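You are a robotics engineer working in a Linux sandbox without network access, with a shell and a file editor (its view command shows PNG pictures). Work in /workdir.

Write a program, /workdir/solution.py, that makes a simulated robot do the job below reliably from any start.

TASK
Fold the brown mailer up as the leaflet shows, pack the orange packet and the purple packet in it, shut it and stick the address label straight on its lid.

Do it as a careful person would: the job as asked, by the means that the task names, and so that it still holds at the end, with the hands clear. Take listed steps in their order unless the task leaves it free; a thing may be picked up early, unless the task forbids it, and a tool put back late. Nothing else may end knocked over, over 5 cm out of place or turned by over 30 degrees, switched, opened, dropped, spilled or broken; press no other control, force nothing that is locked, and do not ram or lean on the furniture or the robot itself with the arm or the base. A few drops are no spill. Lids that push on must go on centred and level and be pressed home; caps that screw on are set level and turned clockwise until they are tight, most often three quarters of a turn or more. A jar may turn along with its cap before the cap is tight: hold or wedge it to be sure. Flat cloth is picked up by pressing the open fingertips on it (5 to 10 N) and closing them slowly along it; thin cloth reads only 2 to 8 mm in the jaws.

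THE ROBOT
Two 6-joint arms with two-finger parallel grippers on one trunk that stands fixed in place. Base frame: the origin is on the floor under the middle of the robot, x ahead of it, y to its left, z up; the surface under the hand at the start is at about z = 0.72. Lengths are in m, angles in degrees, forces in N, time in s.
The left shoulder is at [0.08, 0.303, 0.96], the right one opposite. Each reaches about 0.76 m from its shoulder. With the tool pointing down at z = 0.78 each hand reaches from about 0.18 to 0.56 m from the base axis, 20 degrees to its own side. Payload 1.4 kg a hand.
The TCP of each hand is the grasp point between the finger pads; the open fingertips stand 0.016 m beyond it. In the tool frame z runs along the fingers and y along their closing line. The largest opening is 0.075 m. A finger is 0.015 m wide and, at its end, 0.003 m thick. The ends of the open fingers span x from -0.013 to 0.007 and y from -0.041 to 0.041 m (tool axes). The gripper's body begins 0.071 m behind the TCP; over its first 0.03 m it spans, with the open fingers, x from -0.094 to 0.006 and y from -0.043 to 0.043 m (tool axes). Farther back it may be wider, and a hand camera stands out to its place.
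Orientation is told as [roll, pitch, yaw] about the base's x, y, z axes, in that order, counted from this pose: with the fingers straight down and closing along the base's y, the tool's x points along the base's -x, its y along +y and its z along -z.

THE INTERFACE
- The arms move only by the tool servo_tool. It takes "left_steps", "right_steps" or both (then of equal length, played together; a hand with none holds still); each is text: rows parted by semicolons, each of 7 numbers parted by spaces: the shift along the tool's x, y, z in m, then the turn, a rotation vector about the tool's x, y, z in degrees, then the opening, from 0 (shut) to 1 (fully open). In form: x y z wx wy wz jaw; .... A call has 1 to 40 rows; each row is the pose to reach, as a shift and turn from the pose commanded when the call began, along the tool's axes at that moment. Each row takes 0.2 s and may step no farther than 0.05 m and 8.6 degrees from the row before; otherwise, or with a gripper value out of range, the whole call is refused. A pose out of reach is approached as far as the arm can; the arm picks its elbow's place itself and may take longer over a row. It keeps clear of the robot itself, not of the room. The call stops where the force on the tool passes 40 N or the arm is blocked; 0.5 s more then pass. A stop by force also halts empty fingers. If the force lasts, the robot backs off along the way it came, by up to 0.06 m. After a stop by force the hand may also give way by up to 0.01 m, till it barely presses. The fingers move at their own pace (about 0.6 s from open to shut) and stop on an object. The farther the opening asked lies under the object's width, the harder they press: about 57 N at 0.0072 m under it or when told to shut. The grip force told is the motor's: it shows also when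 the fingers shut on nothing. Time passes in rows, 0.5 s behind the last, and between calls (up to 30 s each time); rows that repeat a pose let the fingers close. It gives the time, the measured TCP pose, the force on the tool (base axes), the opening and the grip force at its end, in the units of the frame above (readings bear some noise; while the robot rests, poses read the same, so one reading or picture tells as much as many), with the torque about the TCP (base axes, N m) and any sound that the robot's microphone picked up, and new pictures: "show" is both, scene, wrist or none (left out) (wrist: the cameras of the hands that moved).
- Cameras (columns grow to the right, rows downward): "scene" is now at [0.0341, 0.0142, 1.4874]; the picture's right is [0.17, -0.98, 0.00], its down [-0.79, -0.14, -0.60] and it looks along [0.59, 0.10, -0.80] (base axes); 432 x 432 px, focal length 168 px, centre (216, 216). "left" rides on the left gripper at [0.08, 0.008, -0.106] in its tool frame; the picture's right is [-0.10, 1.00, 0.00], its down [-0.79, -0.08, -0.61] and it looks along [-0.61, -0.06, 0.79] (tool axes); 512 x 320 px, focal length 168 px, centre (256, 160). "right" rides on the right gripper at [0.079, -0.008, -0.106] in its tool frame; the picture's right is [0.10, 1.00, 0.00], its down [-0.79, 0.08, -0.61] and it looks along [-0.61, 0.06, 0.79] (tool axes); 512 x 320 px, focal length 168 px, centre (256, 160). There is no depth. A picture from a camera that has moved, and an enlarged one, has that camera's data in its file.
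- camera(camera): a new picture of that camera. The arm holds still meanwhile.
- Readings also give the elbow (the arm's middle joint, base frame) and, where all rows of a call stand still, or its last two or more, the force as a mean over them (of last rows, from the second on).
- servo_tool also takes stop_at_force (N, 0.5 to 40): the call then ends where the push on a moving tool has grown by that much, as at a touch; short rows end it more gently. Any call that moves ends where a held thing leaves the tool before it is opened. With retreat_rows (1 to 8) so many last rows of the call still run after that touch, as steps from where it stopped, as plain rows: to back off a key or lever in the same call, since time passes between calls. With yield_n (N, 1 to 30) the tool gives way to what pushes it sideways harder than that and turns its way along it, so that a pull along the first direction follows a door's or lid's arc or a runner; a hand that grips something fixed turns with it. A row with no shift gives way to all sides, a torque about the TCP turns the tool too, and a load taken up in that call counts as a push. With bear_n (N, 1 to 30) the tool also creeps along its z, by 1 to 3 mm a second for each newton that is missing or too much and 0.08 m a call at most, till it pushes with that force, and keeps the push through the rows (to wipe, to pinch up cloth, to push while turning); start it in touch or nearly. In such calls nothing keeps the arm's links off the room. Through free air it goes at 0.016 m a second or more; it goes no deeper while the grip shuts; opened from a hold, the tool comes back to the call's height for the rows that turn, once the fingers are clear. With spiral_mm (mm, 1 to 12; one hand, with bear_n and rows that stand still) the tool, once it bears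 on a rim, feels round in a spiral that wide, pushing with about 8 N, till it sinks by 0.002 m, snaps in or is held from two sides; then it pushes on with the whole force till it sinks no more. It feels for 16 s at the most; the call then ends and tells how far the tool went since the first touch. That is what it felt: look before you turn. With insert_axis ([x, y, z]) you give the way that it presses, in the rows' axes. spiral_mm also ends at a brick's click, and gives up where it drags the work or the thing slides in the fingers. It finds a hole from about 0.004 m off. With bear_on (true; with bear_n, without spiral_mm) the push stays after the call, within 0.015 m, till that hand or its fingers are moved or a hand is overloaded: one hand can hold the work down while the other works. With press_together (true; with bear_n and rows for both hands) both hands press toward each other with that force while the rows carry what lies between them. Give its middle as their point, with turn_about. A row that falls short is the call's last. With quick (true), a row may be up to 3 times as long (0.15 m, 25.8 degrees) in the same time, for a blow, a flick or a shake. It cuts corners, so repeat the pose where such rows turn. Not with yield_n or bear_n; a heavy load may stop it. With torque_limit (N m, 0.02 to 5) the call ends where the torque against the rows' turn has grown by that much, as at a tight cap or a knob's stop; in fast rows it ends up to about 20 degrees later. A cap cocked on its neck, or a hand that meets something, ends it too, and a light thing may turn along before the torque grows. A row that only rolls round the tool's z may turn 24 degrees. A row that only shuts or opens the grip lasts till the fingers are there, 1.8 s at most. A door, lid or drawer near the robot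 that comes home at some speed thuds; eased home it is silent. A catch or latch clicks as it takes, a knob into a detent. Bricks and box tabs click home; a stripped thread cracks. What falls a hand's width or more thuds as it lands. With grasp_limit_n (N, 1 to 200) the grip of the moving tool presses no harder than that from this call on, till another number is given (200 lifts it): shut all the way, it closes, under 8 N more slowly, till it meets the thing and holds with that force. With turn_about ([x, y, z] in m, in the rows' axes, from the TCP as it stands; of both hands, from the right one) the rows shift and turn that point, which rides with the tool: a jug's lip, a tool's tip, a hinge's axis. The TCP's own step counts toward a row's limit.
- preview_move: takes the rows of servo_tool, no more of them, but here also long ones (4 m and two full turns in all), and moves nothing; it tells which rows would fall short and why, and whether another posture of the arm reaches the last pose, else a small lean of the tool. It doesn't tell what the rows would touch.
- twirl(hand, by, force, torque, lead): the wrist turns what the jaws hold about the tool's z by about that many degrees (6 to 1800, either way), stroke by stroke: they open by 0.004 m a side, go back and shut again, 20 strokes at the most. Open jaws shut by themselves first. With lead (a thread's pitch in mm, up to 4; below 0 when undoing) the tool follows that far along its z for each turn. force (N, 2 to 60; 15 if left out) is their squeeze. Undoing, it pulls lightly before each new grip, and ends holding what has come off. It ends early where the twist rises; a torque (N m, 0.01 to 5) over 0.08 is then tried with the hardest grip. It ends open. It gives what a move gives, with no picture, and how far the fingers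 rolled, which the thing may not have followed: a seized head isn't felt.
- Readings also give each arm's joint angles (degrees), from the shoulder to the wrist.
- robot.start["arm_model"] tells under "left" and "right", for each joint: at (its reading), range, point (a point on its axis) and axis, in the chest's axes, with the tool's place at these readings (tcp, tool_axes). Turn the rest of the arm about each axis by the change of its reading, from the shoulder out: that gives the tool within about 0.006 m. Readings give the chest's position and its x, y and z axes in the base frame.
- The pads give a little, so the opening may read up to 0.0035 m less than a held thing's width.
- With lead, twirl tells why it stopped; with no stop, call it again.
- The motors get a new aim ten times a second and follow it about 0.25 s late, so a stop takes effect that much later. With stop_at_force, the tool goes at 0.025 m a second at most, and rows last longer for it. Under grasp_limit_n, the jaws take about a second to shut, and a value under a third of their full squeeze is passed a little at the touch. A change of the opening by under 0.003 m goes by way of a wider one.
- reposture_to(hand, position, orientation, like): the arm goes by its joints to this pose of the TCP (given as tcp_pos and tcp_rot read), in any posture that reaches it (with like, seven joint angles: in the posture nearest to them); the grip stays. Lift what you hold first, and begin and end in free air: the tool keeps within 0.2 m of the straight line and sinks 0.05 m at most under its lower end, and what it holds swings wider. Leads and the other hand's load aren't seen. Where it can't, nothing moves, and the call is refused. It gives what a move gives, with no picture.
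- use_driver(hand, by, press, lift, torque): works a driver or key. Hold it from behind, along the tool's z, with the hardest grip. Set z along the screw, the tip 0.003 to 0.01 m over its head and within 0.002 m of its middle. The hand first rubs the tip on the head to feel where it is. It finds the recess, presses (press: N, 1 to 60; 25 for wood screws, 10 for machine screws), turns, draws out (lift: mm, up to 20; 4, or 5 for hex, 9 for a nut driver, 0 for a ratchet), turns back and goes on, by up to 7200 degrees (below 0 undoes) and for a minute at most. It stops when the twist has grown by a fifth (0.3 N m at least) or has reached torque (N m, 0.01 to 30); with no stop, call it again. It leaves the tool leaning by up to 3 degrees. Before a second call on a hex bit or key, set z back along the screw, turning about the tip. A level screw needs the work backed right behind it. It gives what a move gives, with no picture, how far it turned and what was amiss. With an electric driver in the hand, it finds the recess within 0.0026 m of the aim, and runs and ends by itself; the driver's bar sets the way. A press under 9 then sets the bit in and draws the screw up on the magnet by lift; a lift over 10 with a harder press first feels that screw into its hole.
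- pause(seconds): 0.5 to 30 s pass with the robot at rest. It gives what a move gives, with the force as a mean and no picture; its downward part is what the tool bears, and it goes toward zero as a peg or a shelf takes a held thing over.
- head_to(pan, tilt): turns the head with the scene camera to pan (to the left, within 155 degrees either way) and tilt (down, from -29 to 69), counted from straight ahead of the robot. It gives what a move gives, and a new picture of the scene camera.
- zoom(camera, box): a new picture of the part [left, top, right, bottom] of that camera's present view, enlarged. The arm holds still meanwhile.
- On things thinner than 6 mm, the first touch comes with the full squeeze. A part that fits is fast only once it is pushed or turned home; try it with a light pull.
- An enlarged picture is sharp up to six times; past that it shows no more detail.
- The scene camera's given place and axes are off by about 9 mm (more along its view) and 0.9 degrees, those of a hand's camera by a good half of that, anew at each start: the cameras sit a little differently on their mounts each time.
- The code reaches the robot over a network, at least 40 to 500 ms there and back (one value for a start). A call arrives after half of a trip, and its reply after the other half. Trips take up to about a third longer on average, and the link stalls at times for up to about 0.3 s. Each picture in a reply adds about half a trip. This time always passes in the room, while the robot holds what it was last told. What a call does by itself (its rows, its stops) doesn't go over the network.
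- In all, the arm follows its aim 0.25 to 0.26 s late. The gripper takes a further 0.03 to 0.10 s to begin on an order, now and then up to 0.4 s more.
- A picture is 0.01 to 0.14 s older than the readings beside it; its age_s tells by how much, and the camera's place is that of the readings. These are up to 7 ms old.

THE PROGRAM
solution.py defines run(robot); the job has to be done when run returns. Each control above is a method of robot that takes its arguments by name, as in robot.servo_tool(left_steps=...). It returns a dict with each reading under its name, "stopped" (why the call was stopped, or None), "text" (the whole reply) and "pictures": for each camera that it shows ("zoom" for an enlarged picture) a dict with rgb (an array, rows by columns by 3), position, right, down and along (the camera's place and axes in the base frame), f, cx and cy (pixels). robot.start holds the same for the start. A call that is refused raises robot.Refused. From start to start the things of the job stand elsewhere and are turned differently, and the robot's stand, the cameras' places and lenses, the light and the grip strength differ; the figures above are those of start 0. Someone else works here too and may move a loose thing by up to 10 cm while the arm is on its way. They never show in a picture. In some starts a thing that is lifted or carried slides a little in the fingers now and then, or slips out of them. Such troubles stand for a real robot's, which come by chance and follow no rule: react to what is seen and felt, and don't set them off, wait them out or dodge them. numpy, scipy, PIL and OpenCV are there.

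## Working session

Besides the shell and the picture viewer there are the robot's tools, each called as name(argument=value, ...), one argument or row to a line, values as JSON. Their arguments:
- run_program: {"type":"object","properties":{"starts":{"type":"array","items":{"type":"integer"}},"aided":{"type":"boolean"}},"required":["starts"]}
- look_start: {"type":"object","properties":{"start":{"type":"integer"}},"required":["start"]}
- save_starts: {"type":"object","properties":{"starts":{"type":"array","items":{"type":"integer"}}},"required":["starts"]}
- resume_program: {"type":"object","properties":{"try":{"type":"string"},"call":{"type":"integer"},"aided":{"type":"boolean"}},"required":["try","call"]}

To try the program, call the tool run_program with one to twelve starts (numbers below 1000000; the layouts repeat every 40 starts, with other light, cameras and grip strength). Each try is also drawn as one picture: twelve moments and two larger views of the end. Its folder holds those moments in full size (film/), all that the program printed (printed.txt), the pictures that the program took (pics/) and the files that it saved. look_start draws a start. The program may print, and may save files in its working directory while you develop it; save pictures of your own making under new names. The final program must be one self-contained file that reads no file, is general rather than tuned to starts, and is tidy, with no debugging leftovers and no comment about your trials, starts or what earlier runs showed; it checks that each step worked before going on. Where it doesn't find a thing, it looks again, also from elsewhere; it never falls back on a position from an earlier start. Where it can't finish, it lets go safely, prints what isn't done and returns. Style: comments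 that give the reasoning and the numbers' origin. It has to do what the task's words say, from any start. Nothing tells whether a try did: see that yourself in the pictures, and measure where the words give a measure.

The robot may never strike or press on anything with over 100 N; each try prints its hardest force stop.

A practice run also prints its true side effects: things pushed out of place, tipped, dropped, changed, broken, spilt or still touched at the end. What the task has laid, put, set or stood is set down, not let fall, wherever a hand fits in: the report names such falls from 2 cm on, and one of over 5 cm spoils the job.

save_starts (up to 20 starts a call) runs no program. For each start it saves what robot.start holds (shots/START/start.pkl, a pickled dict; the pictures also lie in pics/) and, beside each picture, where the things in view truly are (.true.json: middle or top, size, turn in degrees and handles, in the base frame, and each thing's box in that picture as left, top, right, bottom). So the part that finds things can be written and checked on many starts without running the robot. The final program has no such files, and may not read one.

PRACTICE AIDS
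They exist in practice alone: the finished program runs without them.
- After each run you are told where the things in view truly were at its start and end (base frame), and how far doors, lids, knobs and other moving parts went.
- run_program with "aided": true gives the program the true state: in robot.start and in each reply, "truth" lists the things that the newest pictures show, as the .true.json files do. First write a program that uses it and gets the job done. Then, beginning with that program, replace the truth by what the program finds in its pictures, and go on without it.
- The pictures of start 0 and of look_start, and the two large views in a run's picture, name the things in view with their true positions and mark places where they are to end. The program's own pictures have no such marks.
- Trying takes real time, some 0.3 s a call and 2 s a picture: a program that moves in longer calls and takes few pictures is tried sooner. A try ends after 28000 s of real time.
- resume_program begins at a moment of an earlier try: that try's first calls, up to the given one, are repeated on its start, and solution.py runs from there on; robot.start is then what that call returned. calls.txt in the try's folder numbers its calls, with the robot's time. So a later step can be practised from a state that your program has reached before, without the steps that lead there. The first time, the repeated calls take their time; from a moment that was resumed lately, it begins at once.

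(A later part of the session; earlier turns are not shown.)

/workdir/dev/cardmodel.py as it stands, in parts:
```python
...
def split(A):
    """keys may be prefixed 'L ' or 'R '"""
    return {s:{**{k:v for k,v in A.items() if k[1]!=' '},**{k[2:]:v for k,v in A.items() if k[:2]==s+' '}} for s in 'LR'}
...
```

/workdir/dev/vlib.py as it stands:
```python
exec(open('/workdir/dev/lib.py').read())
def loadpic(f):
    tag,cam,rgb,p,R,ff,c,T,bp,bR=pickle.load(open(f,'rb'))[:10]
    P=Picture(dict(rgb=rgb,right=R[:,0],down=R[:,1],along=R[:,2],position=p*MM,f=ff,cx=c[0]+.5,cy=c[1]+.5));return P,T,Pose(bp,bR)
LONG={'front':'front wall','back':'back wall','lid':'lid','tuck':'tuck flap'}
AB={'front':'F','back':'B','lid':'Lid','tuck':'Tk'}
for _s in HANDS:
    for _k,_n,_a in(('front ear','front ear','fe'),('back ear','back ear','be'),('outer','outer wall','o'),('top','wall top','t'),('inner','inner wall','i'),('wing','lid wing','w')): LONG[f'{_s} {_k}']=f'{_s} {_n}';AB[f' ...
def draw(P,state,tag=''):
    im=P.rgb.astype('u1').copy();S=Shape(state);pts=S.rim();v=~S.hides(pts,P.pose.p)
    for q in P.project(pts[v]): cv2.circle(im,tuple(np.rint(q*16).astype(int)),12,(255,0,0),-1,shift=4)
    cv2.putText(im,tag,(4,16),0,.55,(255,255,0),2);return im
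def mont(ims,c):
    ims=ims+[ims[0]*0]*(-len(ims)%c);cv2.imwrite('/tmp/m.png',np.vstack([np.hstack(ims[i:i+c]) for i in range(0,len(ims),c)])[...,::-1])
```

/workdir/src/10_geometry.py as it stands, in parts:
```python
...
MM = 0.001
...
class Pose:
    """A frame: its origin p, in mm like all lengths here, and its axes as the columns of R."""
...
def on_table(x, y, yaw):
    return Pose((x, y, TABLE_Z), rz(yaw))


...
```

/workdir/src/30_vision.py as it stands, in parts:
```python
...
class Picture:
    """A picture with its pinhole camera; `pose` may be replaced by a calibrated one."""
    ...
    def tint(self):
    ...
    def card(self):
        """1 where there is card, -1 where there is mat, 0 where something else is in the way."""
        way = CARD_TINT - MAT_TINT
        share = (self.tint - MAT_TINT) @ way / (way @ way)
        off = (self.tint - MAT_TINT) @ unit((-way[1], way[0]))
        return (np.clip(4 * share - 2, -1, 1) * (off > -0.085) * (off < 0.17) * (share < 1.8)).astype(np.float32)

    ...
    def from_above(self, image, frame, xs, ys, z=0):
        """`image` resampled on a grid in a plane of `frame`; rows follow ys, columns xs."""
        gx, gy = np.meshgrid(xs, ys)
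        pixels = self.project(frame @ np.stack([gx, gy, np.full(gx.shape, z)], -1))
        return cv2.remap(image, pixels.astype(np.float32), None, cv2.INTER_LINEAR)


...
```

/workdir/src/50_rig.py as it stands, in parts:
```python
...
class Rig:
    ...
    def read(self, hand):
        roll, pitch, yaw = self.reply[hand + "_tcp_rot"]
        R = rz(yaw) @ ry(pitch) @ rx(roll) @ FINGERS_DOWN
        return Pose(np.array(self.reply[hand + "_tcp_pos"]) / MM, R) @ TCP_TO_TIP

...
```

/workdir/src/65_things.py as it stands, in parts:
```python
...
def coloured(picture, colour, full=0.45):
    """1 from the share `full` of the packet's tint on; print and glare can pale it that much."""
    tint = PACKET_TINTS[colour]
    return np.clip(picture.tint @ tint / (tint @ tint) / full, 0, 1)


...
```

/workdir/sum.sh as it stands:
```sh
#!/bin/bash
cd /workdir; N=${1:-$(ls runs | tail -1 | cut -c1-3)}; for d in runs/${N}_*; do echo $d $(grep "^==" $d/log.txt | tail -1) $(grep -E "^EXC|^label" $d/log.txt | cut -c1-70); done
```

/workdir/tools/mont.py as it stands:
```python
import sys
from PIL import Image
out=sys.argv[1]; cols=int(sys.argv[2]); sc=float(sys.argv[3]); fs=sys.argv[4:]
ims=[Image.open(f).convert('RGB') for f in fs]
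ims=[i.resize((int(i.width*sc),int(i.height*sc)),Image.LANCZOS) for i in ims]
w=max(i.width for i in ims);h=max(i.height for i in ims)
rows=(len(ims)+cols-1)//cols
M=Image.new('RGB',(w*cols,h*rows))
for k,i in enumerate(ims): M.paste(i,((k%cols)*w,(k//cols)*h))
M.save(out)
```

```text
truly, at the start (base frame, m): brown mailer middle [0.344, -0.01, 0.721], turned -70.0 degrees; orange packet middle [0.4, 0.353, 0.728], turned -8.0 degrees; brown mailer inside top [0.347, -0.009, 0.723], turned -70.0 degrees; purple packet middle [0.435, 0.238, 0.728], turned -112.0 degrees; address label middle [0.508, -0.332, 0.795], turned -69.0 degrees; brown mailer left inner wall middle [0.286, 0.152, 0.721], turned to 0.0 degrees (shut 90.0, open 0.0); brown mailer left wall top middle [0.296, 0.124, 0.721], turned to 0.0 degrees (shut 90.0, open 0.0); brown mailer left outer wall middle [0.306, 0.095, 0.721], turned to -0.0 degrees (shut 90.0, open 0.0); brown mailer left front ear middle [0.235, 0.06, 0.721], turned to -0.0 degrees (shut 90.0, open 0.0); brown mailer left back ear middle [0.383, 0.113, 0.721], turned to 0.0 degrees (shut 90.0, open 0.0); brown mailer right front ear middle [0.304, -0.133, 0.721], turned to -0.0 degrees (shut 90.0, open 0.0); pin cap middle [0.28, 0.535, 0.738], turned -47.0 degrees; brown mailer right outer wall middle [0.381, -0.115, 0.721], turned to -0.0 degrees (shut 90.0, open 0.0); brown mailer right wall top middle [0.391, -0.144, 0.721], turned to 0.0 degrees (shut 90.0, open 0.0); brown mailer front wall middle [0.269, -0.037, 0.721], turned to 0.0 degrees (shut 90.0, open 0.0); brown mailer right inner wall middle [0.401, -0.172, 0.721], turned to 0.0 degrees (shut 90.0, open 0.0)
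truly, at the end (base frame, m): brown mailer middle [0.384, -0.006, 0.721], turned -67.0 degrees; purple packet middle [0.385, -0.011, 0.747], turned 113.0 degrees; address label middle [0.389, -0.024, 0.776], turned -67.0 degrees; pin cap middle [0.28, 0.535, 0.738], turned -47.0 degrees; axle cap middle [0.345, 0.534, 0.742], turned 81.0 degrees; wooden hub middle [0.29, 0.615, 0.746], turned -118.0 degrees; bobbin cradle middle [0.365, 0.58, 0.73], turned -90.0 degrees; paper bobbin middle [0.42, 0.61, 0.777], turned -118.0 degrees; die spring middle [0.26, -0.684, 0.73], turned -90.0 degrees; side guide middle [0.35, -0.66, 0.728], turned -90.0 degrees; side guide middle [0.35, -0.71, 0.728], turned -90.0 degrees; die spring middle [0.26, -0.736, 0.73], turned -90.0 degrees; feed block middle [0.455, -0.675, 0.738], turned -90.0 degrees; label feeder middle [0.553, -0.315, 0.757], turned -69.0 degrees; die spring middle [0.26, -0.788, 0.73], turned -90.0 degrees; pressure bar middle [0.355, -0.77, 0.726], turned -90.0 degrees
truly, parts that move: brown mailer left inner wall turns from 90 (shut) to 0 (open) degrees: 0 at the start, -3.9 to 99.8 on the way, 97.5 at the end; brown mailer left wall top turns from 90 (shut) to 0 (open) degrees: 0 at the start, -0.3 to 92.8 on the way, 81.7 at the end; brown mailer left outer wall turns from 90 (shut) to 0 (open) degrees: -0 at the start, -0 to 90.7 on the way, 89.5 at the end; brown mailer left front ear turns from 90 (shut) to 0 (open) degrees: -0 at the start, -27.1 to 153 on the way, 89.4 at the end; brown mailer left back ear turns from 90 (shut) to 0 (open) degrees: 0 at the start, -11.6 to 148.5 on the way, 89.4 at the end; brown mailer right front ear turns from 90 (shut) to 0 (open) degrees: -0 at the start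, -27.1 to 151.5 on the way, 89.4 at the end; brown mailer right outer wall turns from 90 (shut) to 0 (open) degrees: -0 at the start, -17 to 90.5 on the way, 89.5 at the end; brown mailer right wall top turns from 90 (shut) to 0 (open) degrees: 0 at the start, -0.5 to 94 on the way, 80.7 at the end

start 214: the program ran to its end; ended at 1214 s after 466 calls; force stops 0; side effects: none; picture: runs/146_start214/film.png
truly, at the start (base frame, m): brown mailer middle [0.465, 0.026, 0.721], turned -77.0 degrees; orange packet middle [0.438, 0.325, 0.728], turned -102.0 degrees; brown mailer inside top [0.469, 0.027, 0.723], turned -77.0 degrees; purple packet middle [0.619, 0.279, 0.728], turned 6.0 degrees; address label middle [0.515, -0.308, 0.795], turned -69.0 degrees; brown mailer right front ear middle [0.411, -0.092, 0.721], turned to -0.0 degrees (shut 90.0, open 0.0); brown mailer front wall middle [0.387, 0.009, 0.721], turned to 0.0 degrees (shut 90.0, open 0.0); brown mailer right outer wall middle [0.489, -0.083, 0.721], turned to -0.0 degrees (shut 90.0, open 0.0); brown mailer right wall top middle [0.496, -0.113, 0.721], turned to 0.0 degrees (shut 90.0, open 0.0); brown mailer left front ear middle [0.366, 0.109, 0.721], turned to -0.0 degrees (shut 90.0, open 0.0); brown mailer right inner wall middle [0.503, -0.142, 0.721], turned to 0.0 degrees (shut 90.0, open 0.0); brown mailer left wall top middle [0.434, 0.164, 0.721], turned to 0.0 degrees (shut 90.0, open 0.0); brown mailer left inner wall middle [0.428, 0.194, 0.721], turned to 0.0 degrees (shut 90.0, open 0.0); brown mailer left outer wall middle [0.441, 0.134, 0.721], turned to -0.0 degrees (shut 90.0, open 0.0); brown mailer right back ear middle [0.564, -0.057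, 0.721], turned to 0.0 degrees (shut 90.0, open 0.0); brown mailer back wall middle [0.543, 0.043, 0.721], turned to -0.0 degrees (shut 90.0, open 0.0)
truly, at the end (base frame, m): brown mailer middle [0.403, -0.018, 0.721], turned -65.0 degrees; purple packet middle [0.405, -0.022, 0.747], turned -65.0 degrees; address label middle [0.413, -0.035, 0.776], turned -66.0 degrees; die spring middle [0.36, -0.634, 0.73], turned -90.0 degrees; axle cap middle [0.445, 0.584, 0.742], turned 81.0 degrees; wooden hub middle [0.39, 0.665, 0.746], turned -118.0 degrees; side guide middle [0.45, -0.61, 0.728], turned -90.0 degrees; die spring middle [0.36, -0.686, 0.73], turned -90.0 degrees; side guide middle [0.45, -0.66, 0.728], turned -90.0 degrees; bobbin cradle middle [0.465, 0.63, 0.73], turned -90.0 degrees; die spring middle [0.36, -0.738, 0.73], turned -90.0 degrees; paper bobbin middle [0.52, 0.66, 0.777], turned -118.0 degrees; label feeder middle [0.56, -0.291, 0.757], turned -69.0 degrees; pressure bar middle [0.455, -0.72, 0.726], turned -90.0 degrees; feed block middle [0.555, -0.625, 0.738], turned -90.0 degrees; die spring middle [0.36, -0.79, 0.73], turned -90.0 degrees
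truly, parts that move: brown mailer right front ear turns from 90 (shut) to 0 (open) degrees: -0 at the start, -27.9 to 152.3 on the way, 89.4 at the end; brown mailer front wall turns from 90 (shut) to 0 (open) degrees: 0 at the start, 0 to 146.8 on the way, 87.5 at the end; brown mailer right outer wall turns from 90 (shut) to 0 (open) degrees: -0 at the start, -0.2 to 90.5 on the way, 89.5 at the end; brown mailer right wall top turns from 90 (shut) to 0 (open) degrees: 0 at the start, -0.5 to 91.5 on the way, 82.8 at the end; brown mailer left front ear turns from 90 (shut) to 0 (open) degrees: -0 at the start, -27.9 to 159 on the way, 89.4 at the end; brown mailer right inner wall turns from 90 (shut) to 0 (open) degrees: 0 at the start, -3.4 to 100.1 on the way, 96.4 at the end; brown mailer left wall top turns from 90 (shut) to 0 (open) degrees: 0 at the start, -0.4 to 90.5 on the way, 81 at the end; brown mailer left inner wall turns from 90 (shut) to 0 (open) degrees: 0 at the start, -4.1 to 99.9 on the way, 98.2 at the end

start 215: the program ran to its end; ended at 1146 s after 489 calls; force stops 1, the hardest at 40 N; side effects: none; picture: runs/146_start215/film.png
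truly, at the start (base frame, m): brown mailer middle [0.384, 0.036, 0.721], turned -71.0 degrees; orange packet middle [0.352, 0.317, 0.728], turned -67.0 degrees; brown mailer inside top [0.388, 0.037, 0.723], turned -71.0 degrees; purple packet middle [0.449, 0.335, 0.728], turned 91.0 degrees; address label middle [0.383, -0.289, 0.795], turned -116.0 degrees; brown mailer front wall middle [0.309, 0.011, 0.721], turned to 0.0 degrees (shut 90.0, open 0.0); brown mailer right front ear middle [0.343, -0.087, 0.721], turned to -0.0 degrees (shut 90.0, open 0.0); brown mailer left inner wall middle [0.33, 0.199, 0.721], turned to 0.0 degrees (shut 90.0, open 0.0); brown mailer right outer wall middle [0.42, -0.069, 0.721], turned to -0.0 degrees (shut 90.0, open 0.0); brown mailer left wall top middle [0.339, 0.17, 0.721], turned to 0.0 degrees (shut 90.0, open 0.0); brown mailer left front ear middle [0.277, 0.108, 0.721], turned to -0.0 degrees (shut 90.0, open 0.0); brown mailer right wall top middle [0.43, -0.099, 0.721], turned to 0.0 degrees (shut 90.0, open 0.0); brown mailer left outer wall middle [0.349, 0.141, 0.721], turned to -0.0 degrees (shut 90.0, open 0.0); brown mailer right inner wall middle [0.439, -0.127, 0.721], turned to 0.0 degrees (shut 90.0, open 0.0); brown mailer left back ear middle [0.426, 0.158, 0.721], turned to 0.0 degrees (shut 90.0, open 0.0); brown mailer back wall middle [0.461, 0.061, 0.721], turned to -0.0 degrees (shut 90.0, open 0.0)
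truly, at the end (base frame, m): brown mailer middle [0.399, -0.022, 0.721], turned -66.0 degrees; purple packet middle [0.401, -0.025, 0.747], turned -66.0 degrees; address label middle [0.407, -0.04, 0.776], turned -67.0 degrees; die spring middle [0.31, -0.584, 0.73], turned -90.0 degrees; die spring middle [0.31, -0.636, 0.73], turned -90.0 degrees; side guide middle [0.4, -0.56, 0.728], turned -90.0 degrees; label feeder middle [0.426, -0.31, 0.757], turned -116.0 degrees; axle cap middle [0.395, 0.634, 0.742], turned 81.0 degrees; side guide middle [0.4, -0.61, 0.728], turned -90.0 degrees; die spring middle [0.31, -0.688, 0.73], turned -90.0 degrees; wooden hub middle [0.34, 0.715, 0.746], turned -118.0 degrees; pressure bar middle [0.405, -0.67, 0.726], turned -90.0 degrees; feed block middle [0.505, -0.575, 0.738], turned -90.0 degrees; bobbin cradle middle [0.415, 0.68, 0.73], turned -90.0 degrees; die spring middle [0.31, -0.74, 0.73], turned -90.0 degrees; paper bobbin middle [0.47, 0.71, 0.777], turned -118.0 degrees
truly, parts that move: brown mailer front wall turns from 90 (shut) to 0 (open) degrees: 0 at the start, 0 to 148.8 on the way, 88 at the end; brown mailer right front ear turns from 90 (shut) to 0 (open) degrees: -0 at the start, -36.6 to 153.6 on the way, 89.4 at the end; brown mailer left inner wall turns from 90 (shut) to 0 (open) degrees: 0 at the start, -3.7 to 97.4 on the way, 95.1 at the end; brown mailer right outer wall turns from 90 (shut) to 0 (open) degrees: -0 at the start, -0.6 to 90.5 on the way, 89.5 at the end; brown mailer left wall top turns from 90 (shut) to 0 (open) degrees: 0 at the start, -0.1 to 98.6 on the way, 84.1 at the end; brown mailer left front ear turns from 90 (shut) to 0 (open) degrees: -0 at the start, -36.6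 to 155.8 on the way, 89.4 at the end; brown mailer right wall top turns from 90 (shut) to 0 (open) degrees: 0 at the start, -0.6 to 98.9 on the way, 82.7 at the end; brown mailer left outer wall turns from 90 (shut) to 0 (open) degrees: -0 at the start, -0 to 90.8 on the way, 89.5 at the end

start 216: the program ran to its end; ended at 65 s after 52 calls; force stops 0; side effects: none; picture: runs/146_start216/film.png
truly, at the start (base frame, m): brown mailer middle [0.436, 0.038, 0.721], turned -109.0 degrees; orange packet middle [0.446, 0.305, 0.728], turned -179.0 degrees; brown mailer inside top [0.439, 0.036, 0.723], turned -109.0 degrees; purple packet middle [0.652, 0.266, 0.728], turned -162.0 degrees; address label middle [0.491, -0.339, 0.795], turned -67.0 degrees; pin cap middle [0.38, 0.535, 0.738], turned -47.0 degrees; wooden hub middle [0.39, 0.615, 0.746], turned -118.0 degrees; axle cap middle [0.445, 0.534, 0.742], turned 81.0 degrees; bobbin cradle middle [0.465, 0.58, 0.73], turned -90.0 degrees; paper bobbin middle [0.52, 0.61, 0.777], turned -118.0 degrees; brown mailer right front ear middle [0.327, -0.033, 0.721], turned to -0.0 degrees (shut 90.0, open 0.0); brown mailer right inner wall middle [0.379, -0.125, 0.721], turned to 0.0 degrees (shut 90.0, open 0.0); brown mailer right wall top middle [0.389, -0.096, 0.721], turned to 0.0 degrees (shut 90.0, open 0.0); brown mailer right outer wall middle [0.399, -0.067, 0.721], turned to -0.0 degrees (shut 90.0, open 0.0); brown mailer front wall middle [0.361, 0.064, 0.721], turned to 0.0 degrees (shut 90.0, open 0.0); brown mailer right back ear middle [0.476, -0.085, 0.721], turned to 0.0 degrees (shut 90.0, open 0.0)
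truly, at the end (base frame, m): brown mailer middle [0.436, 0.038, 0.721], turned -109.0 degrees; orange packet middle [0.446, 0.305, 0.728], turned -179.0 degrees; brown mailer inside top [0.439, 0.036, 0.723], turned -109.0 degrees; purple packet middle [0.652, 0.266, 0.728], turned -162.0 degrees; address label middle [0.491, -0.339, 0.795], turned -67.0 degrees; pin cap middle [0.38, 0.535, 0.738], turned -47.0 degrees; axle cap middle [0.445, 0.534, 0.742], turned 81.0 degrees; wooden hub middle [0.39, 0.615, 0.746], turned -118.0 degrees; bobbin cradle middle [0.465, 0.58, 0.73], turned -90.0 degrees; die spring middle [0.36, -0.684, 0.73], turned -90.0 degrees; paper bobbin middle [0.52, 0.61, 0.777], turned -118.0 degrees; die spring middle [0.36, -0.736, 0.73], turned -90.0 degrees; label feeder middle [0.535, -0.321, 0.757], turned -67.0 degrees; brown mailer left front ear middle [0.396, 0.161, 0.721], turned to -0.0 degrees (shut 90.0, open 0.0); side guide middle [0.45, -0.71, 0.728], turned -90.0 degrees; brown mailer left inner wall middle [0.493, 0.2, 0.721], turned to 0.0 degrees (shut 90.0, open 0.0)
truly, parts that move: brown mailer right front ear turns from 90 (shut) to 0 (open) degrees: -0 at the start, -0 to -0 on the way, -0 at the end; brown mailer right inner wall turns from 90 (shut) to 0 (open) degrees: 0 at the start, 0 to 0 on the way, 0 at the end; brown mailer right wall top turns from 90 (shut) to 0 (open) degrees: 0 at the start, 0 to 0 on the way, 0 at the end; brown mailer right outer wall turns from 90 (shut) to 0 (open) degrees: -0 at the start, -0 to -0 on the way, -0 at the end; brown mailer front wall turns from 90 (shut) to 0 (open) degrees: 0 at the start, 0 to 0 on the way, 0 at the end; brown mailer right back ear turns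 from 90 (shut) to 0 (open) degrees: 0 at the start, 0 to 0 on the way, 0 at the end; brown mailer left front ear turns from 90 (shut) to 0 (open) degrees: -0 at the start, -0 to -0 on the way, -0 at the end; brown mailer left inner wall turns from 90 (shut) to 0 (open) degrees: 0 at the start, 0 to 0 on the way, 0 at the end

start 218: the program ran to its end; ended at 1075 s after 538 calls; force stops 0; side effects: none; picture: runs/146_start218/film.png
truly, at the start (base frame, m): brown mailer middle [0.363, -0.038, 0.721], turned -59.0 degrees; orange packet middle [0.452, 0.246, 0.728], turned 162.0 degrees; brown mailer inside top [0.367, -0.036, 0.723], turned -59.0 degrees; purple packet middle [0.609, 0.259, 0.728], turned 72.0 degrees; address label middle [0.343, -0.341, 0.795], turned -67.0 degrees; brown mailer right front ear middle [0.349, -0.167, 0.721], turned to -0.0 degrees (shut 90.0, open 0.0); brown mailer front wall middle [0.295, -0.08, 0.721], turned to 0.0 degrees (shut 90.0, open 0.0); pin cap middle [0.33, 0.585, 0.738], turned -47.0 degrees; brown mailer right outer wall middle [0.421, -0.133, 0.721], turned to -0.0 degrees (shut 90.0, open 0.0); brown mailer right wall top middle [0.437, -0.159, 0.721], turned to 0.0 degrees (shut 90.0, open 0.0); label feeder middle [0.387, -0.322, 0.757], turned -67.0 degrees; brown mailer right inner wall middle [0.453, -0.185, 0.721], turned to 0.0 degrees (shut 90.0, open 0.0); axle cap middle [0.395, 0.584, 0.742], turned 81.0 degrees; brown mailer left front ear middle [0.243, 0.009, 0.721], turned to -0.0 degrees (shut 90.0, open 0.0); brown mailer right back ear middle [0.484, -0.085, 0.721], turned to 0.0 degrees (shut 90.0, open 0.0); brown mailer back wall middle [0.432, 0.003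, 0.721], turned to -0.0 degrees (shut 90.0, open 0.0)
truly, at the end (base frame, m): brown mailer middle [0.399, -0.023, 0.721], turned -67.0 degrees; purple packet middle [0.399, -0.034, 0.747], turned -68.0 degrees; address label middle [0.406, -0.042, 0.776], turned -69.0 degrees; pin cap middle [0.33, 0.585, 0.738], turned -47.0 degrees; label feeder middle [0.387, -0.322, 0.757], turned -67.0 degrees; axle cap middle [0.395, 0.584, 0.742], turned 81.0 degrees; die spring middle [0.31, -0.634, 0.73], turned -90.0 degrees; wooden hub middle [0.34, 0.665, 0.746], turned -118.0 degrees; side guide middle [0.4, -0.61, 0.728], turned -90.0 degrees; die spring middle [0.31, -0.686, 0.73], turned -90.0 degrees; bobbin cradle middle [0.415, 0.63, 0.73], turned -90.0 degrees; side guide middle [0.4, -0.66, 0.728], turned -90.0 degrees; paper bobbin middle [0.47, 0.66, 0.777], turned -118.0 degrees; die spring middle [0.31, -0.738, 0.73], turned -90.0 degrees; feed block middle [0.505, -0.625, 0.738], turned -90.0 degrees; pressure bar middle [0.405, -0.72, 0.726], turned -90.0 degrees
truly, parts that move: brown mailer right front ear turns from 90 (shut) to 0 (open) degrees: -0 at the start, -28.3 to 153 on the way, 89.4 at the end; brown mailer front wall turns from 90 (shut) to 0 (open) degrees: 0 at the start, 0 to 147 on the way, 87.4 at the end; brown mailer right outer wall turns from 90 (shut) to 0 (open) degrees: -0 at the start, -0.7 to 90.5 on the way, 89.5 at the end; brown mailer right wall top turns from 90 (shut) to 0 (open) degrees: 0 at the start, -0.6 to 99.1 on the way, 82.4 at the end; brown mailer right inner wall turns from 90 (shut) to 0 (open) degrees: 0 at the start, -2.3 to 104.2 on the way, 96.8 at the end; brown mailer left front ear turns from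 90 (shut) to 0 (open) degrees: -0 at the start, -28.3 to 156.2 on the way, 89.4 at the end; brown mailer right back ear turns from 90 (shut) to 0 (open) degrees: 0 at the start, -21.4 to 148.4 on the way, 89.4 at the end; brown mailer back wall turns from 90 (shut) to 0 (open) degrees: -0 at the start, -0.1 to 145.7 on the way, 88.8 at the end

start 221: the program ran to its end; ended at 176 s after 76 calls; force stops 0; side effects: unw cradle was pushed out of place; picture: runs/146_start221/film.png
truly, at the start (base frame, m): brown mailer middle [0.485, 0.009, 0.721], turned -85.0 degrees; orange packet middle [0.417, 0.356, 0.728], turned 116.0 degrees; brown mailer inside top [0.489, 0.01, 0.723], turned -85.0 degrees; purple packet middle [0.666, 0.241, 0.728], turned -150.0 degrees; address label middle [0.463, -0.273, 0.795], turned -94.0 degrees; brown mailer left front ear middle [0.398, 0.104, 0.721], turned to -0.0 degrees (shut 90.0, open 0.0); brown mailer right front ear middle [0.417, -0.1, 0.721], turned to -0.0 degrees (shut 90.0, open 0.0); brown mailer left inner wall middle [0.47, 0.181, 0.721], turned to 0.0 degrees (shut 90.0, open 0.0); brown mailer left wall top middle [0.472, 0.151, 0.721], turned to 0.0 degrees (shut 90.0, open 0.0); brown mailer front wall middle [0.406, 0.002, 0.721], turned to 0.0 degrees (shut 90.0, open 0.0); brown mailer left outer wall middle [0.475, 0.12, 0.721], turned to -0.0 degrees (shut 90.0, open 0.0); brown mailer right outer wall middle [0.496, -0.101, 0.721], turned to -0.0 degrees (shut 90.0, open 0.0); brown mailer right wall top middle [0.499, -0.132, 0.721], turned to 0.0 degrees (shut 90.0, open 0.0); brown mailer right inner wall middle [0.501, -0.162, 0.721], turned to 0.0 degrees (shut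 90.0, open 0.0); brown mailer left back ear middle [0.554, 0.119, 0.721], turned to 0.0 degrees (shut 90.0, open 0.0); label feeder middle [0.511, -0.277, 0.757], turned -94.0 degrees
truly, at the end (base frame, m): brown mailer middle [0.381, 0.062, 0.722], turned -85.0 degrees; orange packet middle [0.417, 0.356, 0.728], turned 116.0 degrees; brown mailer inside top [0.385, 0.062, 0.723], turned -85.0 degrees; purple packet middle [0.666, 0.241, 0.728], turned -150.0 degrees; address label middle [0.463, -0.273, 0.795], turned -94.0 degrees; pin cap middle [0.312, 0.601, 0.739], turned -175.0 degrees; die spring middle [0.36, -0.584, 0.73], turned -90.0 degrees; axle cap middle [0.378, 0.6, 0.743], turned 180.0 degrees; die spring middle [0.36, -0.636, 0.73], turned -90.0 degrees; wooden hub middle [0.322, 0.68, 0.746], turned -180.0 degrees; side guide middle [0.45, -0.56, 0.728], turned -90.0 degrees; bobbin cradle middle [0.397, 0.646, 0.73], turned -90.0 degrees; brown mailer left inner wall middle [0.366, 0.233, 0.722], turned to -0.0 degrees (shut 90.0, open 0.0); paper bobbin middle [0.449, 0.664, 0.777], turned -180.0 degrees; die spring middle [0.36, -0.688, 0.73], turned -90.0 degrees; side guide middle [0.45, -0.61, 0.728], turned -90.0 degrees
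truly, parts that move: brown mailer left front ear turns from 90 (shut) to 0 (open) degrees: -0 at the start, -0 to 0.2 on the way, 0.2 at the end; brown mailer right front ear turns from 90 (shut) to 0 (open) degrees: -0 at the start, -0 to -0 on the way, -0 at the end; brown mailer left inner wall turns from 90 (shut) to 0 (open) degrees: 0 at the start, 0 to 0 on the way, -0 at the end; brown mailer left wall top turns from 90 (shut) to 0 (open) degrees: 0 at the start, 0 to 1.2 on the way, 1.1 at the end; brown mailer front wall turns from 90 (shut) to 0 (open) degrees: 0 at the start, 0 to 0.1 on the way, 0.1 at the end; brown mailer left outer wall turns from 90 (shut) to 0 (open) degrees: -0 at the start, -0.1 to -0 on the way, 0 at the end; brown mailer right outer wall turns from 90 (shut) to 0 (open) degrees: -0 at the start, -0.2 to -0 on the way, -0.1 at the end; brown mailer right wall top turns from 90 (shut) to 0 (open) degrees: 0 at the start, -0.4 to 0 on the way, -0.4 at the end
```

```bash
cd /workdir; ./sum.sh
```

```text
runs/146_start200 == 20 END call 467 t1026 box [395 -13] -65
runs/146_start205 == 20 END call 561 t1322 box [400 -22] -63
runs/146_start208 == 20 END call 492 t1104 box [395 -23] -69
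runs/146_start209 == 20 END call 576 t1200 box [395 -17] -67
runs/146_start210 == 20 END call 576 t1248 box [396 -19] -69
runs/146_start212 == 20 END call 581 t1234 box [396 -16] -67
runs/146_start213 == 20 END call 552 t1220 box [397 -24] -70
runs/146_start214 == 20 END call 465 t1211 box [401 -21] -65
runs/146_start215 == 20 END call 488 t1144 box [396 -17] -65
runs/146_start216 == 0 find the things call 0 t0 EXC Failed('the orange packet is not to be seen') ['survey:bench.packe
runs/146_start218 == 20 END call 537 t1074 box [395 -12] -66
runs/146_start221 == 1 lay the mailer ready call 34 t50 box [492 8] -85 EXC Failed('the mailer is no longer on the table') ['lay_ready:bench.l
```

```bash
cd /workdir && cat runs/146_start216/log.txt; ls runs/146_start216 runs/146_start216/pics | tr '\n' ' '; echo; cat runs/146_start221/log.txt; ls runs/146_start221 runs/146_start221/pics | tr '\n' ' '; cat pic.sh
```

```text
== 0 find the things call 0 t0 
#30 match likeliest:1 [422 312] 0 c0.65
#33 match likeliest:1 [470 208] 156 c0.28
#35 match likeliest:1 [470 208] 156 c0.33
#37 match likeliest:1 [362 536] 0 c0.53
#39 match likeliest:1 [502 540] 0 c0.61
#41 match likeliest:1 [ 262 -268] 84 c0.46
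#43 match likeliest:1 [626 -40] 72 c0.28
#45 match likeliest:1 [ 262 -268] 84 c0.46
#47 match likeliest:1 [ 606 -496] 156 c0.05
#49 match likeliest:1 [358 540] 0 c0.50
#51 match likeliest:1 [ 354 -128] 156 c0.32
EXC Failed('the orange packet is not to be seen') ['survey:bench.packets = {colour: find_packet(rig', 'find_packet:return find(rig, colour + " packet", lam', 'find:raise Failed(f"the {what} is not to be s']
runs/146_start216: calls.txt film film.png log.txt pics printed.txt s0003.jpg s0003.pkl s0028.jpg s0028.pkl s0030.jpg s0030.pkl s0031.jpg s0031.pkl s0033.jpg s0033.pkl s0034.jpg s0034.pkl s0035.jpg s0035.pkl s0036.jpg s0036.pkl s0037.jpg s0037.pkl s0038.jpg s0038.pkl s0039.jpg s0039.pkl s0040.jpg s0040.pkl s0041.jpg s0041.pkl s0042.jpg s0042.pkl s0043.jpg s0043.pkl s0044.jpg s0044.pkl s0045.jpg s0045.pkl s0046.jpg s0046.pkl s0047.jpg s0047.pkl s0048.jpg s0048.pkl s0049.jpg s0049.pkl s0050.jpg s0050.pkl s0051.jpg s0051.pkl s0052.jpg s0052.pkl solution.py state_0.pkl trace.txt  runs/146_start216/pics: 000_left.json 000_left.png 000_right.json 000_right.png 000_scene.json 000_scene.png 002_scene.json 002_scene.png 003_zoom.json 003_zoom.png 004_zoom.json 004_zoom.png 006_left.json 006_left.png 009_left.json 009_left.png 012_left.json 012_left.png 014_left.json 014_left.png 017_left.json 017_left.png 021_right.json 021_right.png 023_right.json 023_right.png 026_right.json 026_right.png 028_right.json 028_right.png 031_right.json 031_right.png 033_scene.json 033_scene.png 034_zoom.json 034_zoom.png 035_zoom.json 035_zoom.png 036_zoom.json 036_zoom.png 037_zoom.json 037_zoom.png 039_zoom.json 039_zoom.png 040_zoom.json 040_zoom.png 041_zoom.json 041_zoom.png 043_zoom.json 043_zoom.png 044_zoom.json 044_zoom.png 045_zoom.json 045_zoom.png 046_zoom.json 046_zoom.png 047_zoom.json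 047_zoom.png 048_zoom.json 048_zoom.png 049_zoom.json 049_zoom.png 050_zoom.json 050_zoom.png 051_zoom.json 051_zoom.png 053_zoom.json 053_zoom.png 054_zoom.json 054_zoom.png 055_zoom.json 055_zoom.png 056_zoom.json 056_zoom.png 057_left.json 057_left.png 058_zoom.json 058_zoom.png 059_right.json 059_right.png 060_zoom.json 060_zoom.png 
== 0 find the things call 0 t0 
#30 match likeliest:1 [422 352] 120 c0.45
#31 find orange packet [423 351] 117 c0.89 n2
#32 match likeliest:1 [670 236] 24 c0.83
#33 find purple packet [670 237] 31 c0.96 n2
== 1 lay the mailer ready call 34 t50 box [492   8] -85
#53 lay_ready:17 mv[42 596 -0] MIS=0.085
   ! limit 56 drag:4 left 26 of 40
   ! limit 56 drag:4 right 19 of 40
   ! limit 57 drag:4 left 17 of 19
   ! limit 57 drag:4 right 18 of 19
   ! limit 58 drag:5 left 40 of 40
   ! limit 58 drag:5 right 40 of 40
   ! limit 59 drag:5 left 40 of 40
   ! limit 59 drag:5 right 40 of 40
   ! limit 60 drag:5 left 40 of 40
   ! limit 60 drag:5 right 40 of 40
   ! limit 61 drag:5 left 19 of 20
   ! limit 61 drag:5 right 20 of 20
   ! limit 62 drag:17 left 1 of 21
   ! limit 62 drag:17 right 1 of 21
   ! limit 63 drag:17 left 4 of 4
   ! limit 63 drag:17 right 4 of 4
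   ! limit 64 drag:17 left 1 of 1
   ! limit 64 drag:17 right 1 of 1
   ! limit 65 drag:17 left 1 of 1
   ! limit 65 drag:17 right 1 of 1
   ! limit 66 drag:17 left 1 of 1
   ! limit 66 drag:17 right 1 of 1
   ! limit 67 drag:17 left 1 of 1
   ! limit 67 drag:17 right 1 of 1
   ! limit 68 drag:17 left 1 of 1
   ! limit 68 drag:17 right 1 of 1
   ! limit 69 drag:17 left 1 of 1
   ! limit 69 drag:17 right 1 of 1
   ! limit 70 drag:17 left 1 of 1
   ! limit 70 drag:17 right 1 of 1
   ! limit 71 drag:22 left 5 of 12
   ! limit 71 drag:22 right 10 of 12
EXC Failed('the mailer is no longer on the table') ['lay_ready:bench.look()', 'look:raise Failed("the mailer is no longer on']
runs/146_start221: calls.txt film film.png log.txt pics printed.txt s0003.jpg s0003.pkl s0028.jpg s0028.pkl s0030.jpg s0030.pkl s0031.jpg s0031.pkl s0032.jpg s0032.pkl s0033.jpg s0033.pkl s0050.jpg s0050.pkl s0053.jpg s0053.pkl s0054.jpg s0054.pkl s0055.jpg s0055.pkl s0073.jpg s0073.pkl solution.py state_0.pkl state_1.pkl trace.txt  runs/146_start221/pics: 000_left.json 000_left.png 000_right.json 000_right.png 000_scene.json 000_scene.png 002_scene.json 002_scene.png 003_zoom.json 003_zoom.png 004_zoom.json 004_zoom.png 006_left.json 006_left.png 009_left.json 009_left.png 012_left.json 012_left.png 014_left.json 014_left.png 017_left.json 017_left.png 021_right.json 021_right.png 023_right.json 023_right.png 026_right.json 026_right.png 028_right.json 028_right.png 031_right.json 031_right.png 033_scene.json 033_scene.png 034_zoom.json 034_zoom.png 035_zoom.json 035_zoom.png 036_zoom.json 036_zoom.png 037_zoom.json 037_zoom.png 038_zoom.json 038_zoom.png 039_zoom.json 039_zoom.png 040_zoom.json 040_zoom.png 061_zoom.json 061_zoom.png 062_zoom.json 062_zoom.png 063_zoom.json 063_zoom.png 064_zoom.json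 064_zoom.png 066_zoom.json 066_zoom.png 067_zoom.json 067_zoom.png 092_zoom.json 092_zoom.png 093_zoom.json 093_zoom.png 094_zoom.json 094_zoom.png 095_zoom.json 095_zoom.png #!/bin/bash
# pic.sh cols scale run:call ...
cd /workdir; c=$1; s=$2; shift; shift; F=""; for a in "$@"; do case $a in *:*) r=${a%:*};; esac; F="$F $(ls runs/$(printf %03d ${r%%s*})_start$([[ $r == *s* ]] && echo ${r#*s} || echo "*")/s$(printf %04d ${a#*:}).jpg)"; done; python3 tools/mont.py /tmp/m.png $c $s $F
```

View /workdir/runs/146_start221/film.png

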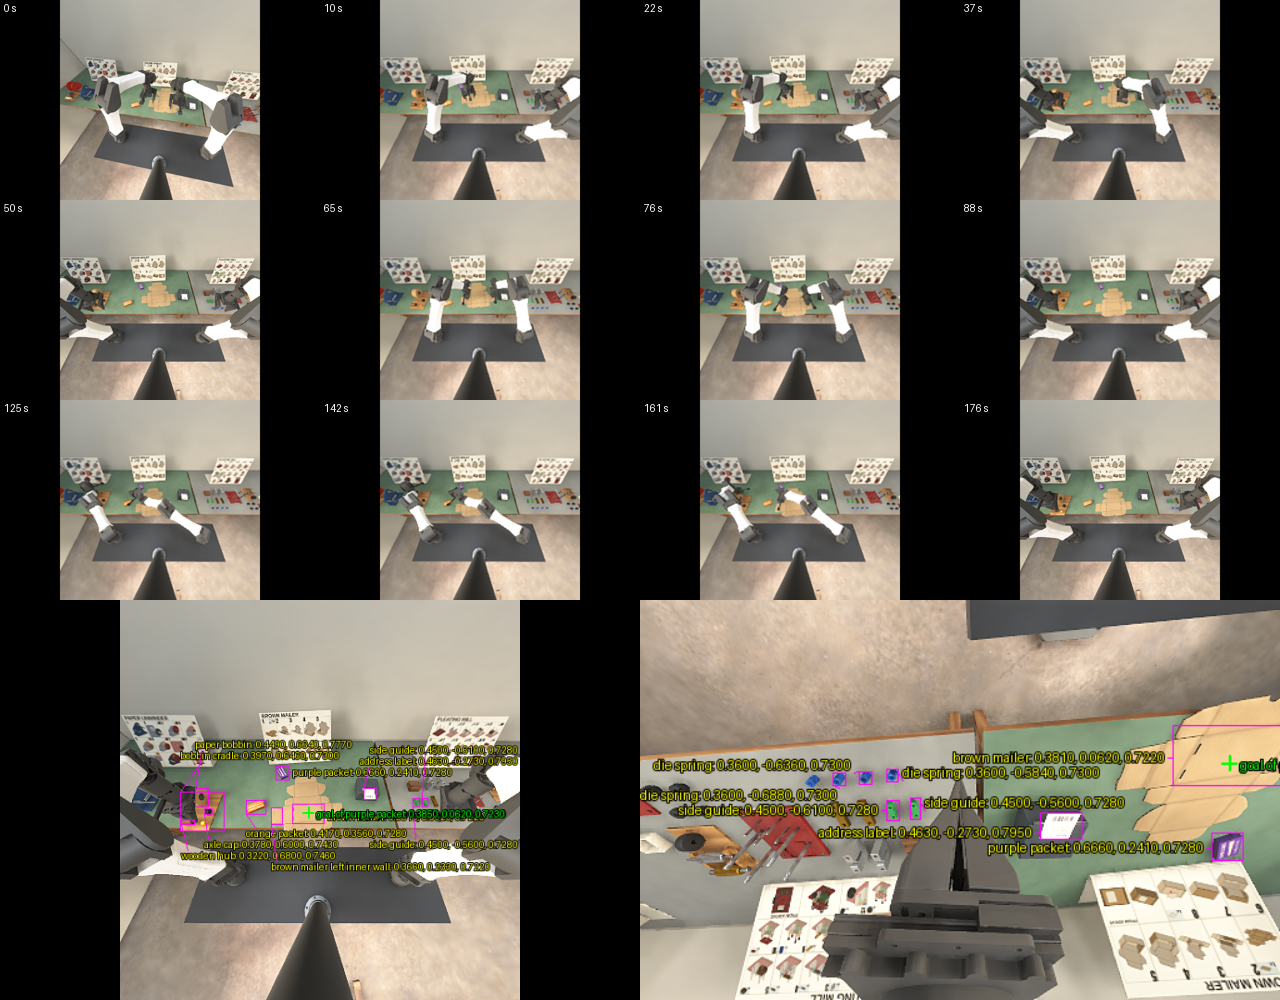

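```bash
cd /workdir && ./pic.sh 3 0.7 146s221:50 53 73 146s216:28 30 31
```

```text
(no output)
```

View /tmp/m.png

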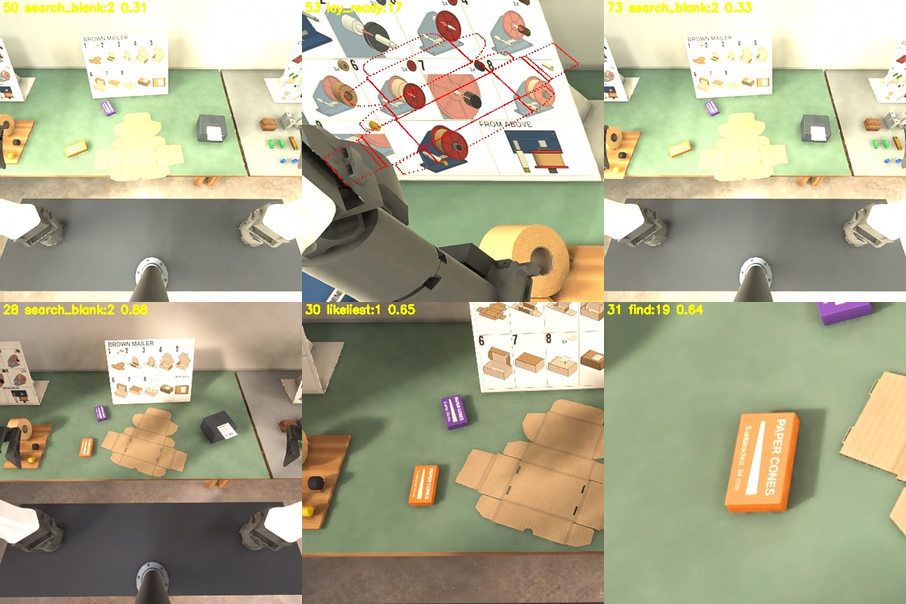

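```bash
cd /workdir && cat dev/st.py; cat > dev/pk.py <<'E'
import glob,pickle,sys
exec(''.join(open(f).read() for f in sorted(glob.glob('/workdir/src/*.py'))))
np.set_printoptions(precision=2,suppress=True,linewidth=200)
def load(f):
    tag,cam,rgb,p,R,fo,c,now,bp,bR,extra=pickle.load(open(f,'rb'))
    pic=Picture(dict(rgb=rgb,right=R[:,0],down=R[:,1],along=R[:,2],position=p*MM,f=fo,cx=c[0]+.5,cy=c[1]+.5))
    return pic,tag,now,Pose(bp,bR),extra
E
python3 - <<'E'
exec(open('dev/pk.py').read())
ims=[]
for f in ('146_start221/s0003','146_start221/s0028','146_start221/s0050'):
    p,tag,*_=load(f'runs/{f}.pkl');print(tag,p.rgb.shape)
    ims.append(np.hstack([p.rgb[100:300],np.repeat((p.card[100:300,:,None]+1)*127,3,2)]))
    for px in ((215,205),(175,205),(200,130),(170,250)): print('  ',p.smooth[px],p.tint[px],p.card[px])
p,tag,*_=load('runs/146_start216/s0031.pkl')
ims.append(np.hstack([p.rgb[120:320],np.repeat(coloured(p,'orange')[120:320,:,None]*255,3,2)]))
for px in ((170,205),(250,210),(285,230),(295,220),(200,130),(100,100)): print('  ',p.smooth[px],p.tint[px],coloured(p,'orange')[px])
cv2.imwrite('/tmp/m.png',np.vstack(ims)[...,::-1])
E
```

```text
exec(open('/workdir/dev/vlib.py').read())
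def _dec(o):
    if isinstance(o,tuple) and len(o)==3 and isinstance(o[0],str) and o[0]=='@':
        x=object.__new__(globals()[o[1]]);x.__dict__=_dec(o[2]);return x
    if isinstance(o,dict): return {k:_dec(v) for k,v in o.items()}
    if isinstance(o,(list,tuple)): return type(o)(map(_dec,o))
    return o
def state(run,i): return _dec(pickle.load(open(f'/workdir/runs/{run}/state_{i}.pkl','rb'))[1])
search_blank:2 0.64 (432, 432, 3)
   [254.47 254.54 197.09] [0.05 0.08] 0.0
   [254.81 254.67 180.39] [0.1  0.17] 1.0
   [225.48 254.96 195.25] [-0.16  0.09] -1.0
   [185.   219.32 161.94] [-0.21  0.13] -1.0
search_blank:2 0.67 (432, 432, 3)
   [254.56 254.22 195.19] [0.06 0.09] 0.0
   [254.81 254.69 179.83] [0.11 0.17] 1.0
   [223.66 254.35 193.54] [-0.17  0.1 ] -1.0
   [186.61 220.52 162.7 ] [-0.2   0.13] -1.0
search_blank:2 0.31 (432, 432, 3)
   [254.3  254.34 210.17] [0.01 0.02] -0.0
   [254.72 254.71 178.35] [0.11 0.18] 1.0
   [210.52 242.5  180.88] [-0.18  0.12] -1.0
   [184.12 219.11 161.06] [-0.21  0.13] -1.0
   [254.94 181.28 104.96] [0.26 0.41] 1.0
   [255.   254.81 251.62] [-0.06 -0.1 ] 0.0
   [252.59 186.2  112.33] [0.23 0.38] 0.9557727212805571
   [242.35 119.27  30.27] [0.6  1.16] 1.0
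   [154.3  168.98 133.41] [-0.18  0.11] 0.005835154901081553
   [166.46 179.52 142.36] [-0.17  0.11] 0.015112656738286224[ WARN:0@0.856] global loadsave.cpp:1063 imwrite_ Unsupported depth image for selected encoder is fallbacked to CV_8U.
```

View /tmp/m.png

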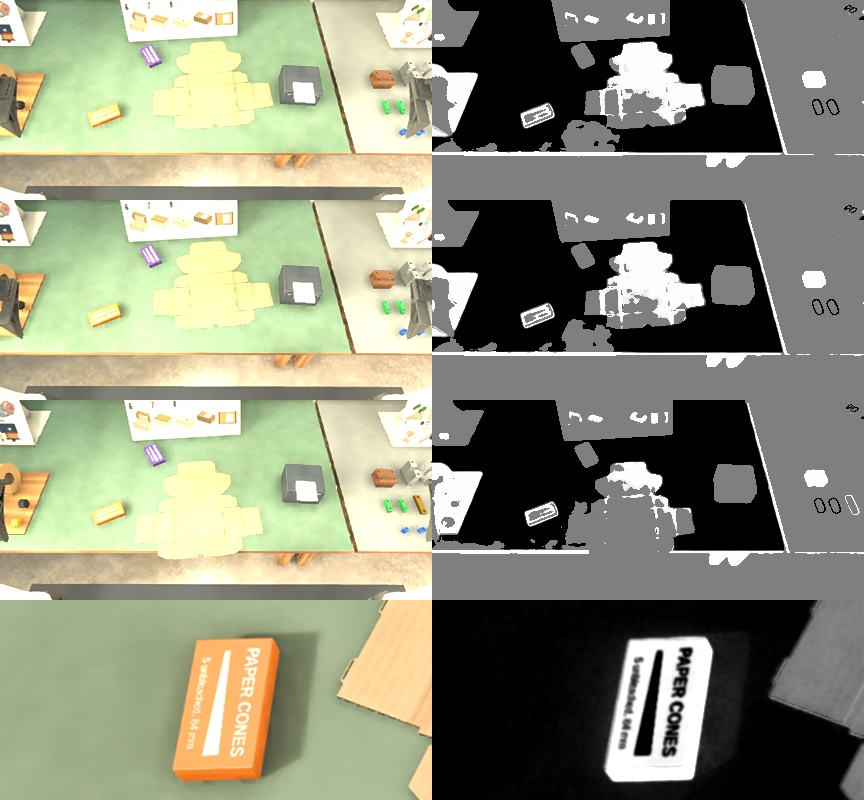

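```bash
cd /workdir && python3 - <<'E'
exec(open('dev/pk.py').read())
for d in ('146_start221','146_start216'):
  for f in sorted(glob.glob(f'runs/{d}/pics/*.png'))[:26]:
    if 'left' in f or 'right' in f: continue
    im=cv2.imread(f)[...,::-1].astype(float);print(f[-13:-4],f'{im.mean():.0f}/{((im/255)**2.2).mean():.2f}/{(im[...,1]>250).mean():.2f}',end=' | ')
  print()
# all table pictures: search score; all starts
import collections,re
R={}
for d in sorted(glob.glob('runs/*_start*')):
    s=int(d.split('start')[1])
    for n in (3,):
        f=f'{d}/s{n:04d}.pkl'
        try: p,tag,*_=load(f)
        except Exception: continue
        if 'search_blank' in tag: R[s]=(float(tag.split()[-1]),(p.rgb[130:260,120:330,1]>250).mean(),f)
print(len(R));print(sorted((round(v[0],2),round(v[1],2),k) for k,v in R.items())[:12])
E
```

```text
000_scene 207/0.69/0.45 | 002_scene 206/0.68/0.49 | /003_zoom 193/0.60/0.37 | /004_zoom 202/0.64/0.32 | 033_scene 206/0.68/0.49 | /034_zoom 193/0.60/0.37 | /035_zoom 214/0.71/0.58 | /036_zoom 205/0.66/0.45 | /037_zoom 215/0.71/0.55 | /038_zoom 205/0.66/0.45 | /039_zoom 210/0.68/0.35 | /040_zoom 193/0.60/0.37 | /061_zoom 194/0.61/0.37 | /062_zoom 174/0.48/0.20 | 
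000_scene 145/0.34/0.05 | 002_scene 148/0.35/0.04 | /003_zoom 131/0.29/0.05 | /004_zoom 152/0.36/0.04 | 033_scene 149/0.36/0.04 | /034_zoom 131/0.29/0.05 | /035_zoom 160/0.40/0.05 | /036_zoom 132/0.29/0.07 | /037_zoom 160/0.38/0.01 | /039_zoom 147/0.34/0.00 | /040_zoom 173/0.46/0.01 | /041_zoom 147/0.36/0.12 | /043_zoom 173/0.46/0.01 | /044_zoom 134/0.28/0.01 | 
80
[(0.53, np.float64(0.05), 46), (0.56, np.float64(0.02), 209), (0.6, np.float64(0.01), 56), (0.63, np.float64(0.0), 21), (0.63, np.float64(0.0), 44), (0.63, np.float64(0.06), 45), (0.64, np.float64(0.08), 127), (0.64, np.float64(0.48), 221), (0.66, np.float64(0.0), 2), (0.67, np.float64(0.01), 80), (0.68, np.float64(0.01), 61), (0.68, np.float64(0.05), 96)]
```

```bash
cd /workdir && python3 - <<'E'
exec(open('dev/pk.py').read())
import json
R={}
for f in glob.glob('shots/*/pics/000_scene.png')+glob.glob('runs/*/pics/000_scene.png'):
    s=int(f.split('/')[1].split('start')[-1])
    if s in R: continue
    im=cv2.imread(f)[...,::-1].astype(float)
    j=json.load(open(f[:-4]+'.json'))
    if not R: print(j)
    try: p=Picture(dict(j,rgb=im))
    except Exception as e: print(e);break
    top=p.from_above(p.rgb,on_table(0,0,0),np.arange(350,600,5),np.arange(-200,250,5)).reshape(-1,3)
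    g=top[:,1]/(top[:,0]+1);mat=top[g>np.percentile(g,80)]
    R[s]=(np.percentile(mat[:,1],90),(top[:,1]>250).mean(),np.median(mat,0))
L=sorted(R.items(),key=lambda x:-x[1][0]);print(len(L))
for k,v in L[:12]+L[-4:]: print(k,round(v[0]),round(v[1],2),v[2].round())
E
```

```text
{'position': [0.0309, -0.0074, 1.4771], 'right': [-0.0953, -0.9954, 0.0], 'down': [-0.8474, 0.0812, -0.5247], 'along': [0.5223, -0.05, -0.8513], 'f': 222.1, 'cx': 216.0, 'cy': 216.0, 'age_s': 0.076}
192
1004 255 0.05 [116. 132. 105.]
221 255 0.49 [209. 244. 181.]
208 217 0.0 [ 98. 120. 104.]
54 208 0.01 [166. 192. 157.]
1010 184 0.0 [158. 179. 142.]
118 182 0.01 [117. 132. 101.]
46 179 0.0 [152. 173. 145.]
1078 179 0.0 [ 93. 112.  93.]
1054 174 0.0 [137. 168. 142.]
216 174 0.0 [131. 138. 108.]
24 171 0.0 [142. 156. 126.]
14 171 0.0 [131. 155. 126.]
117 101 0.0 [78. 96. 82.]
137 100 0.0 [74. 92. 76.]
1048 97 0.0 [79. 88. 67.]
109 97 0.0 [76. 90. 81.]
```

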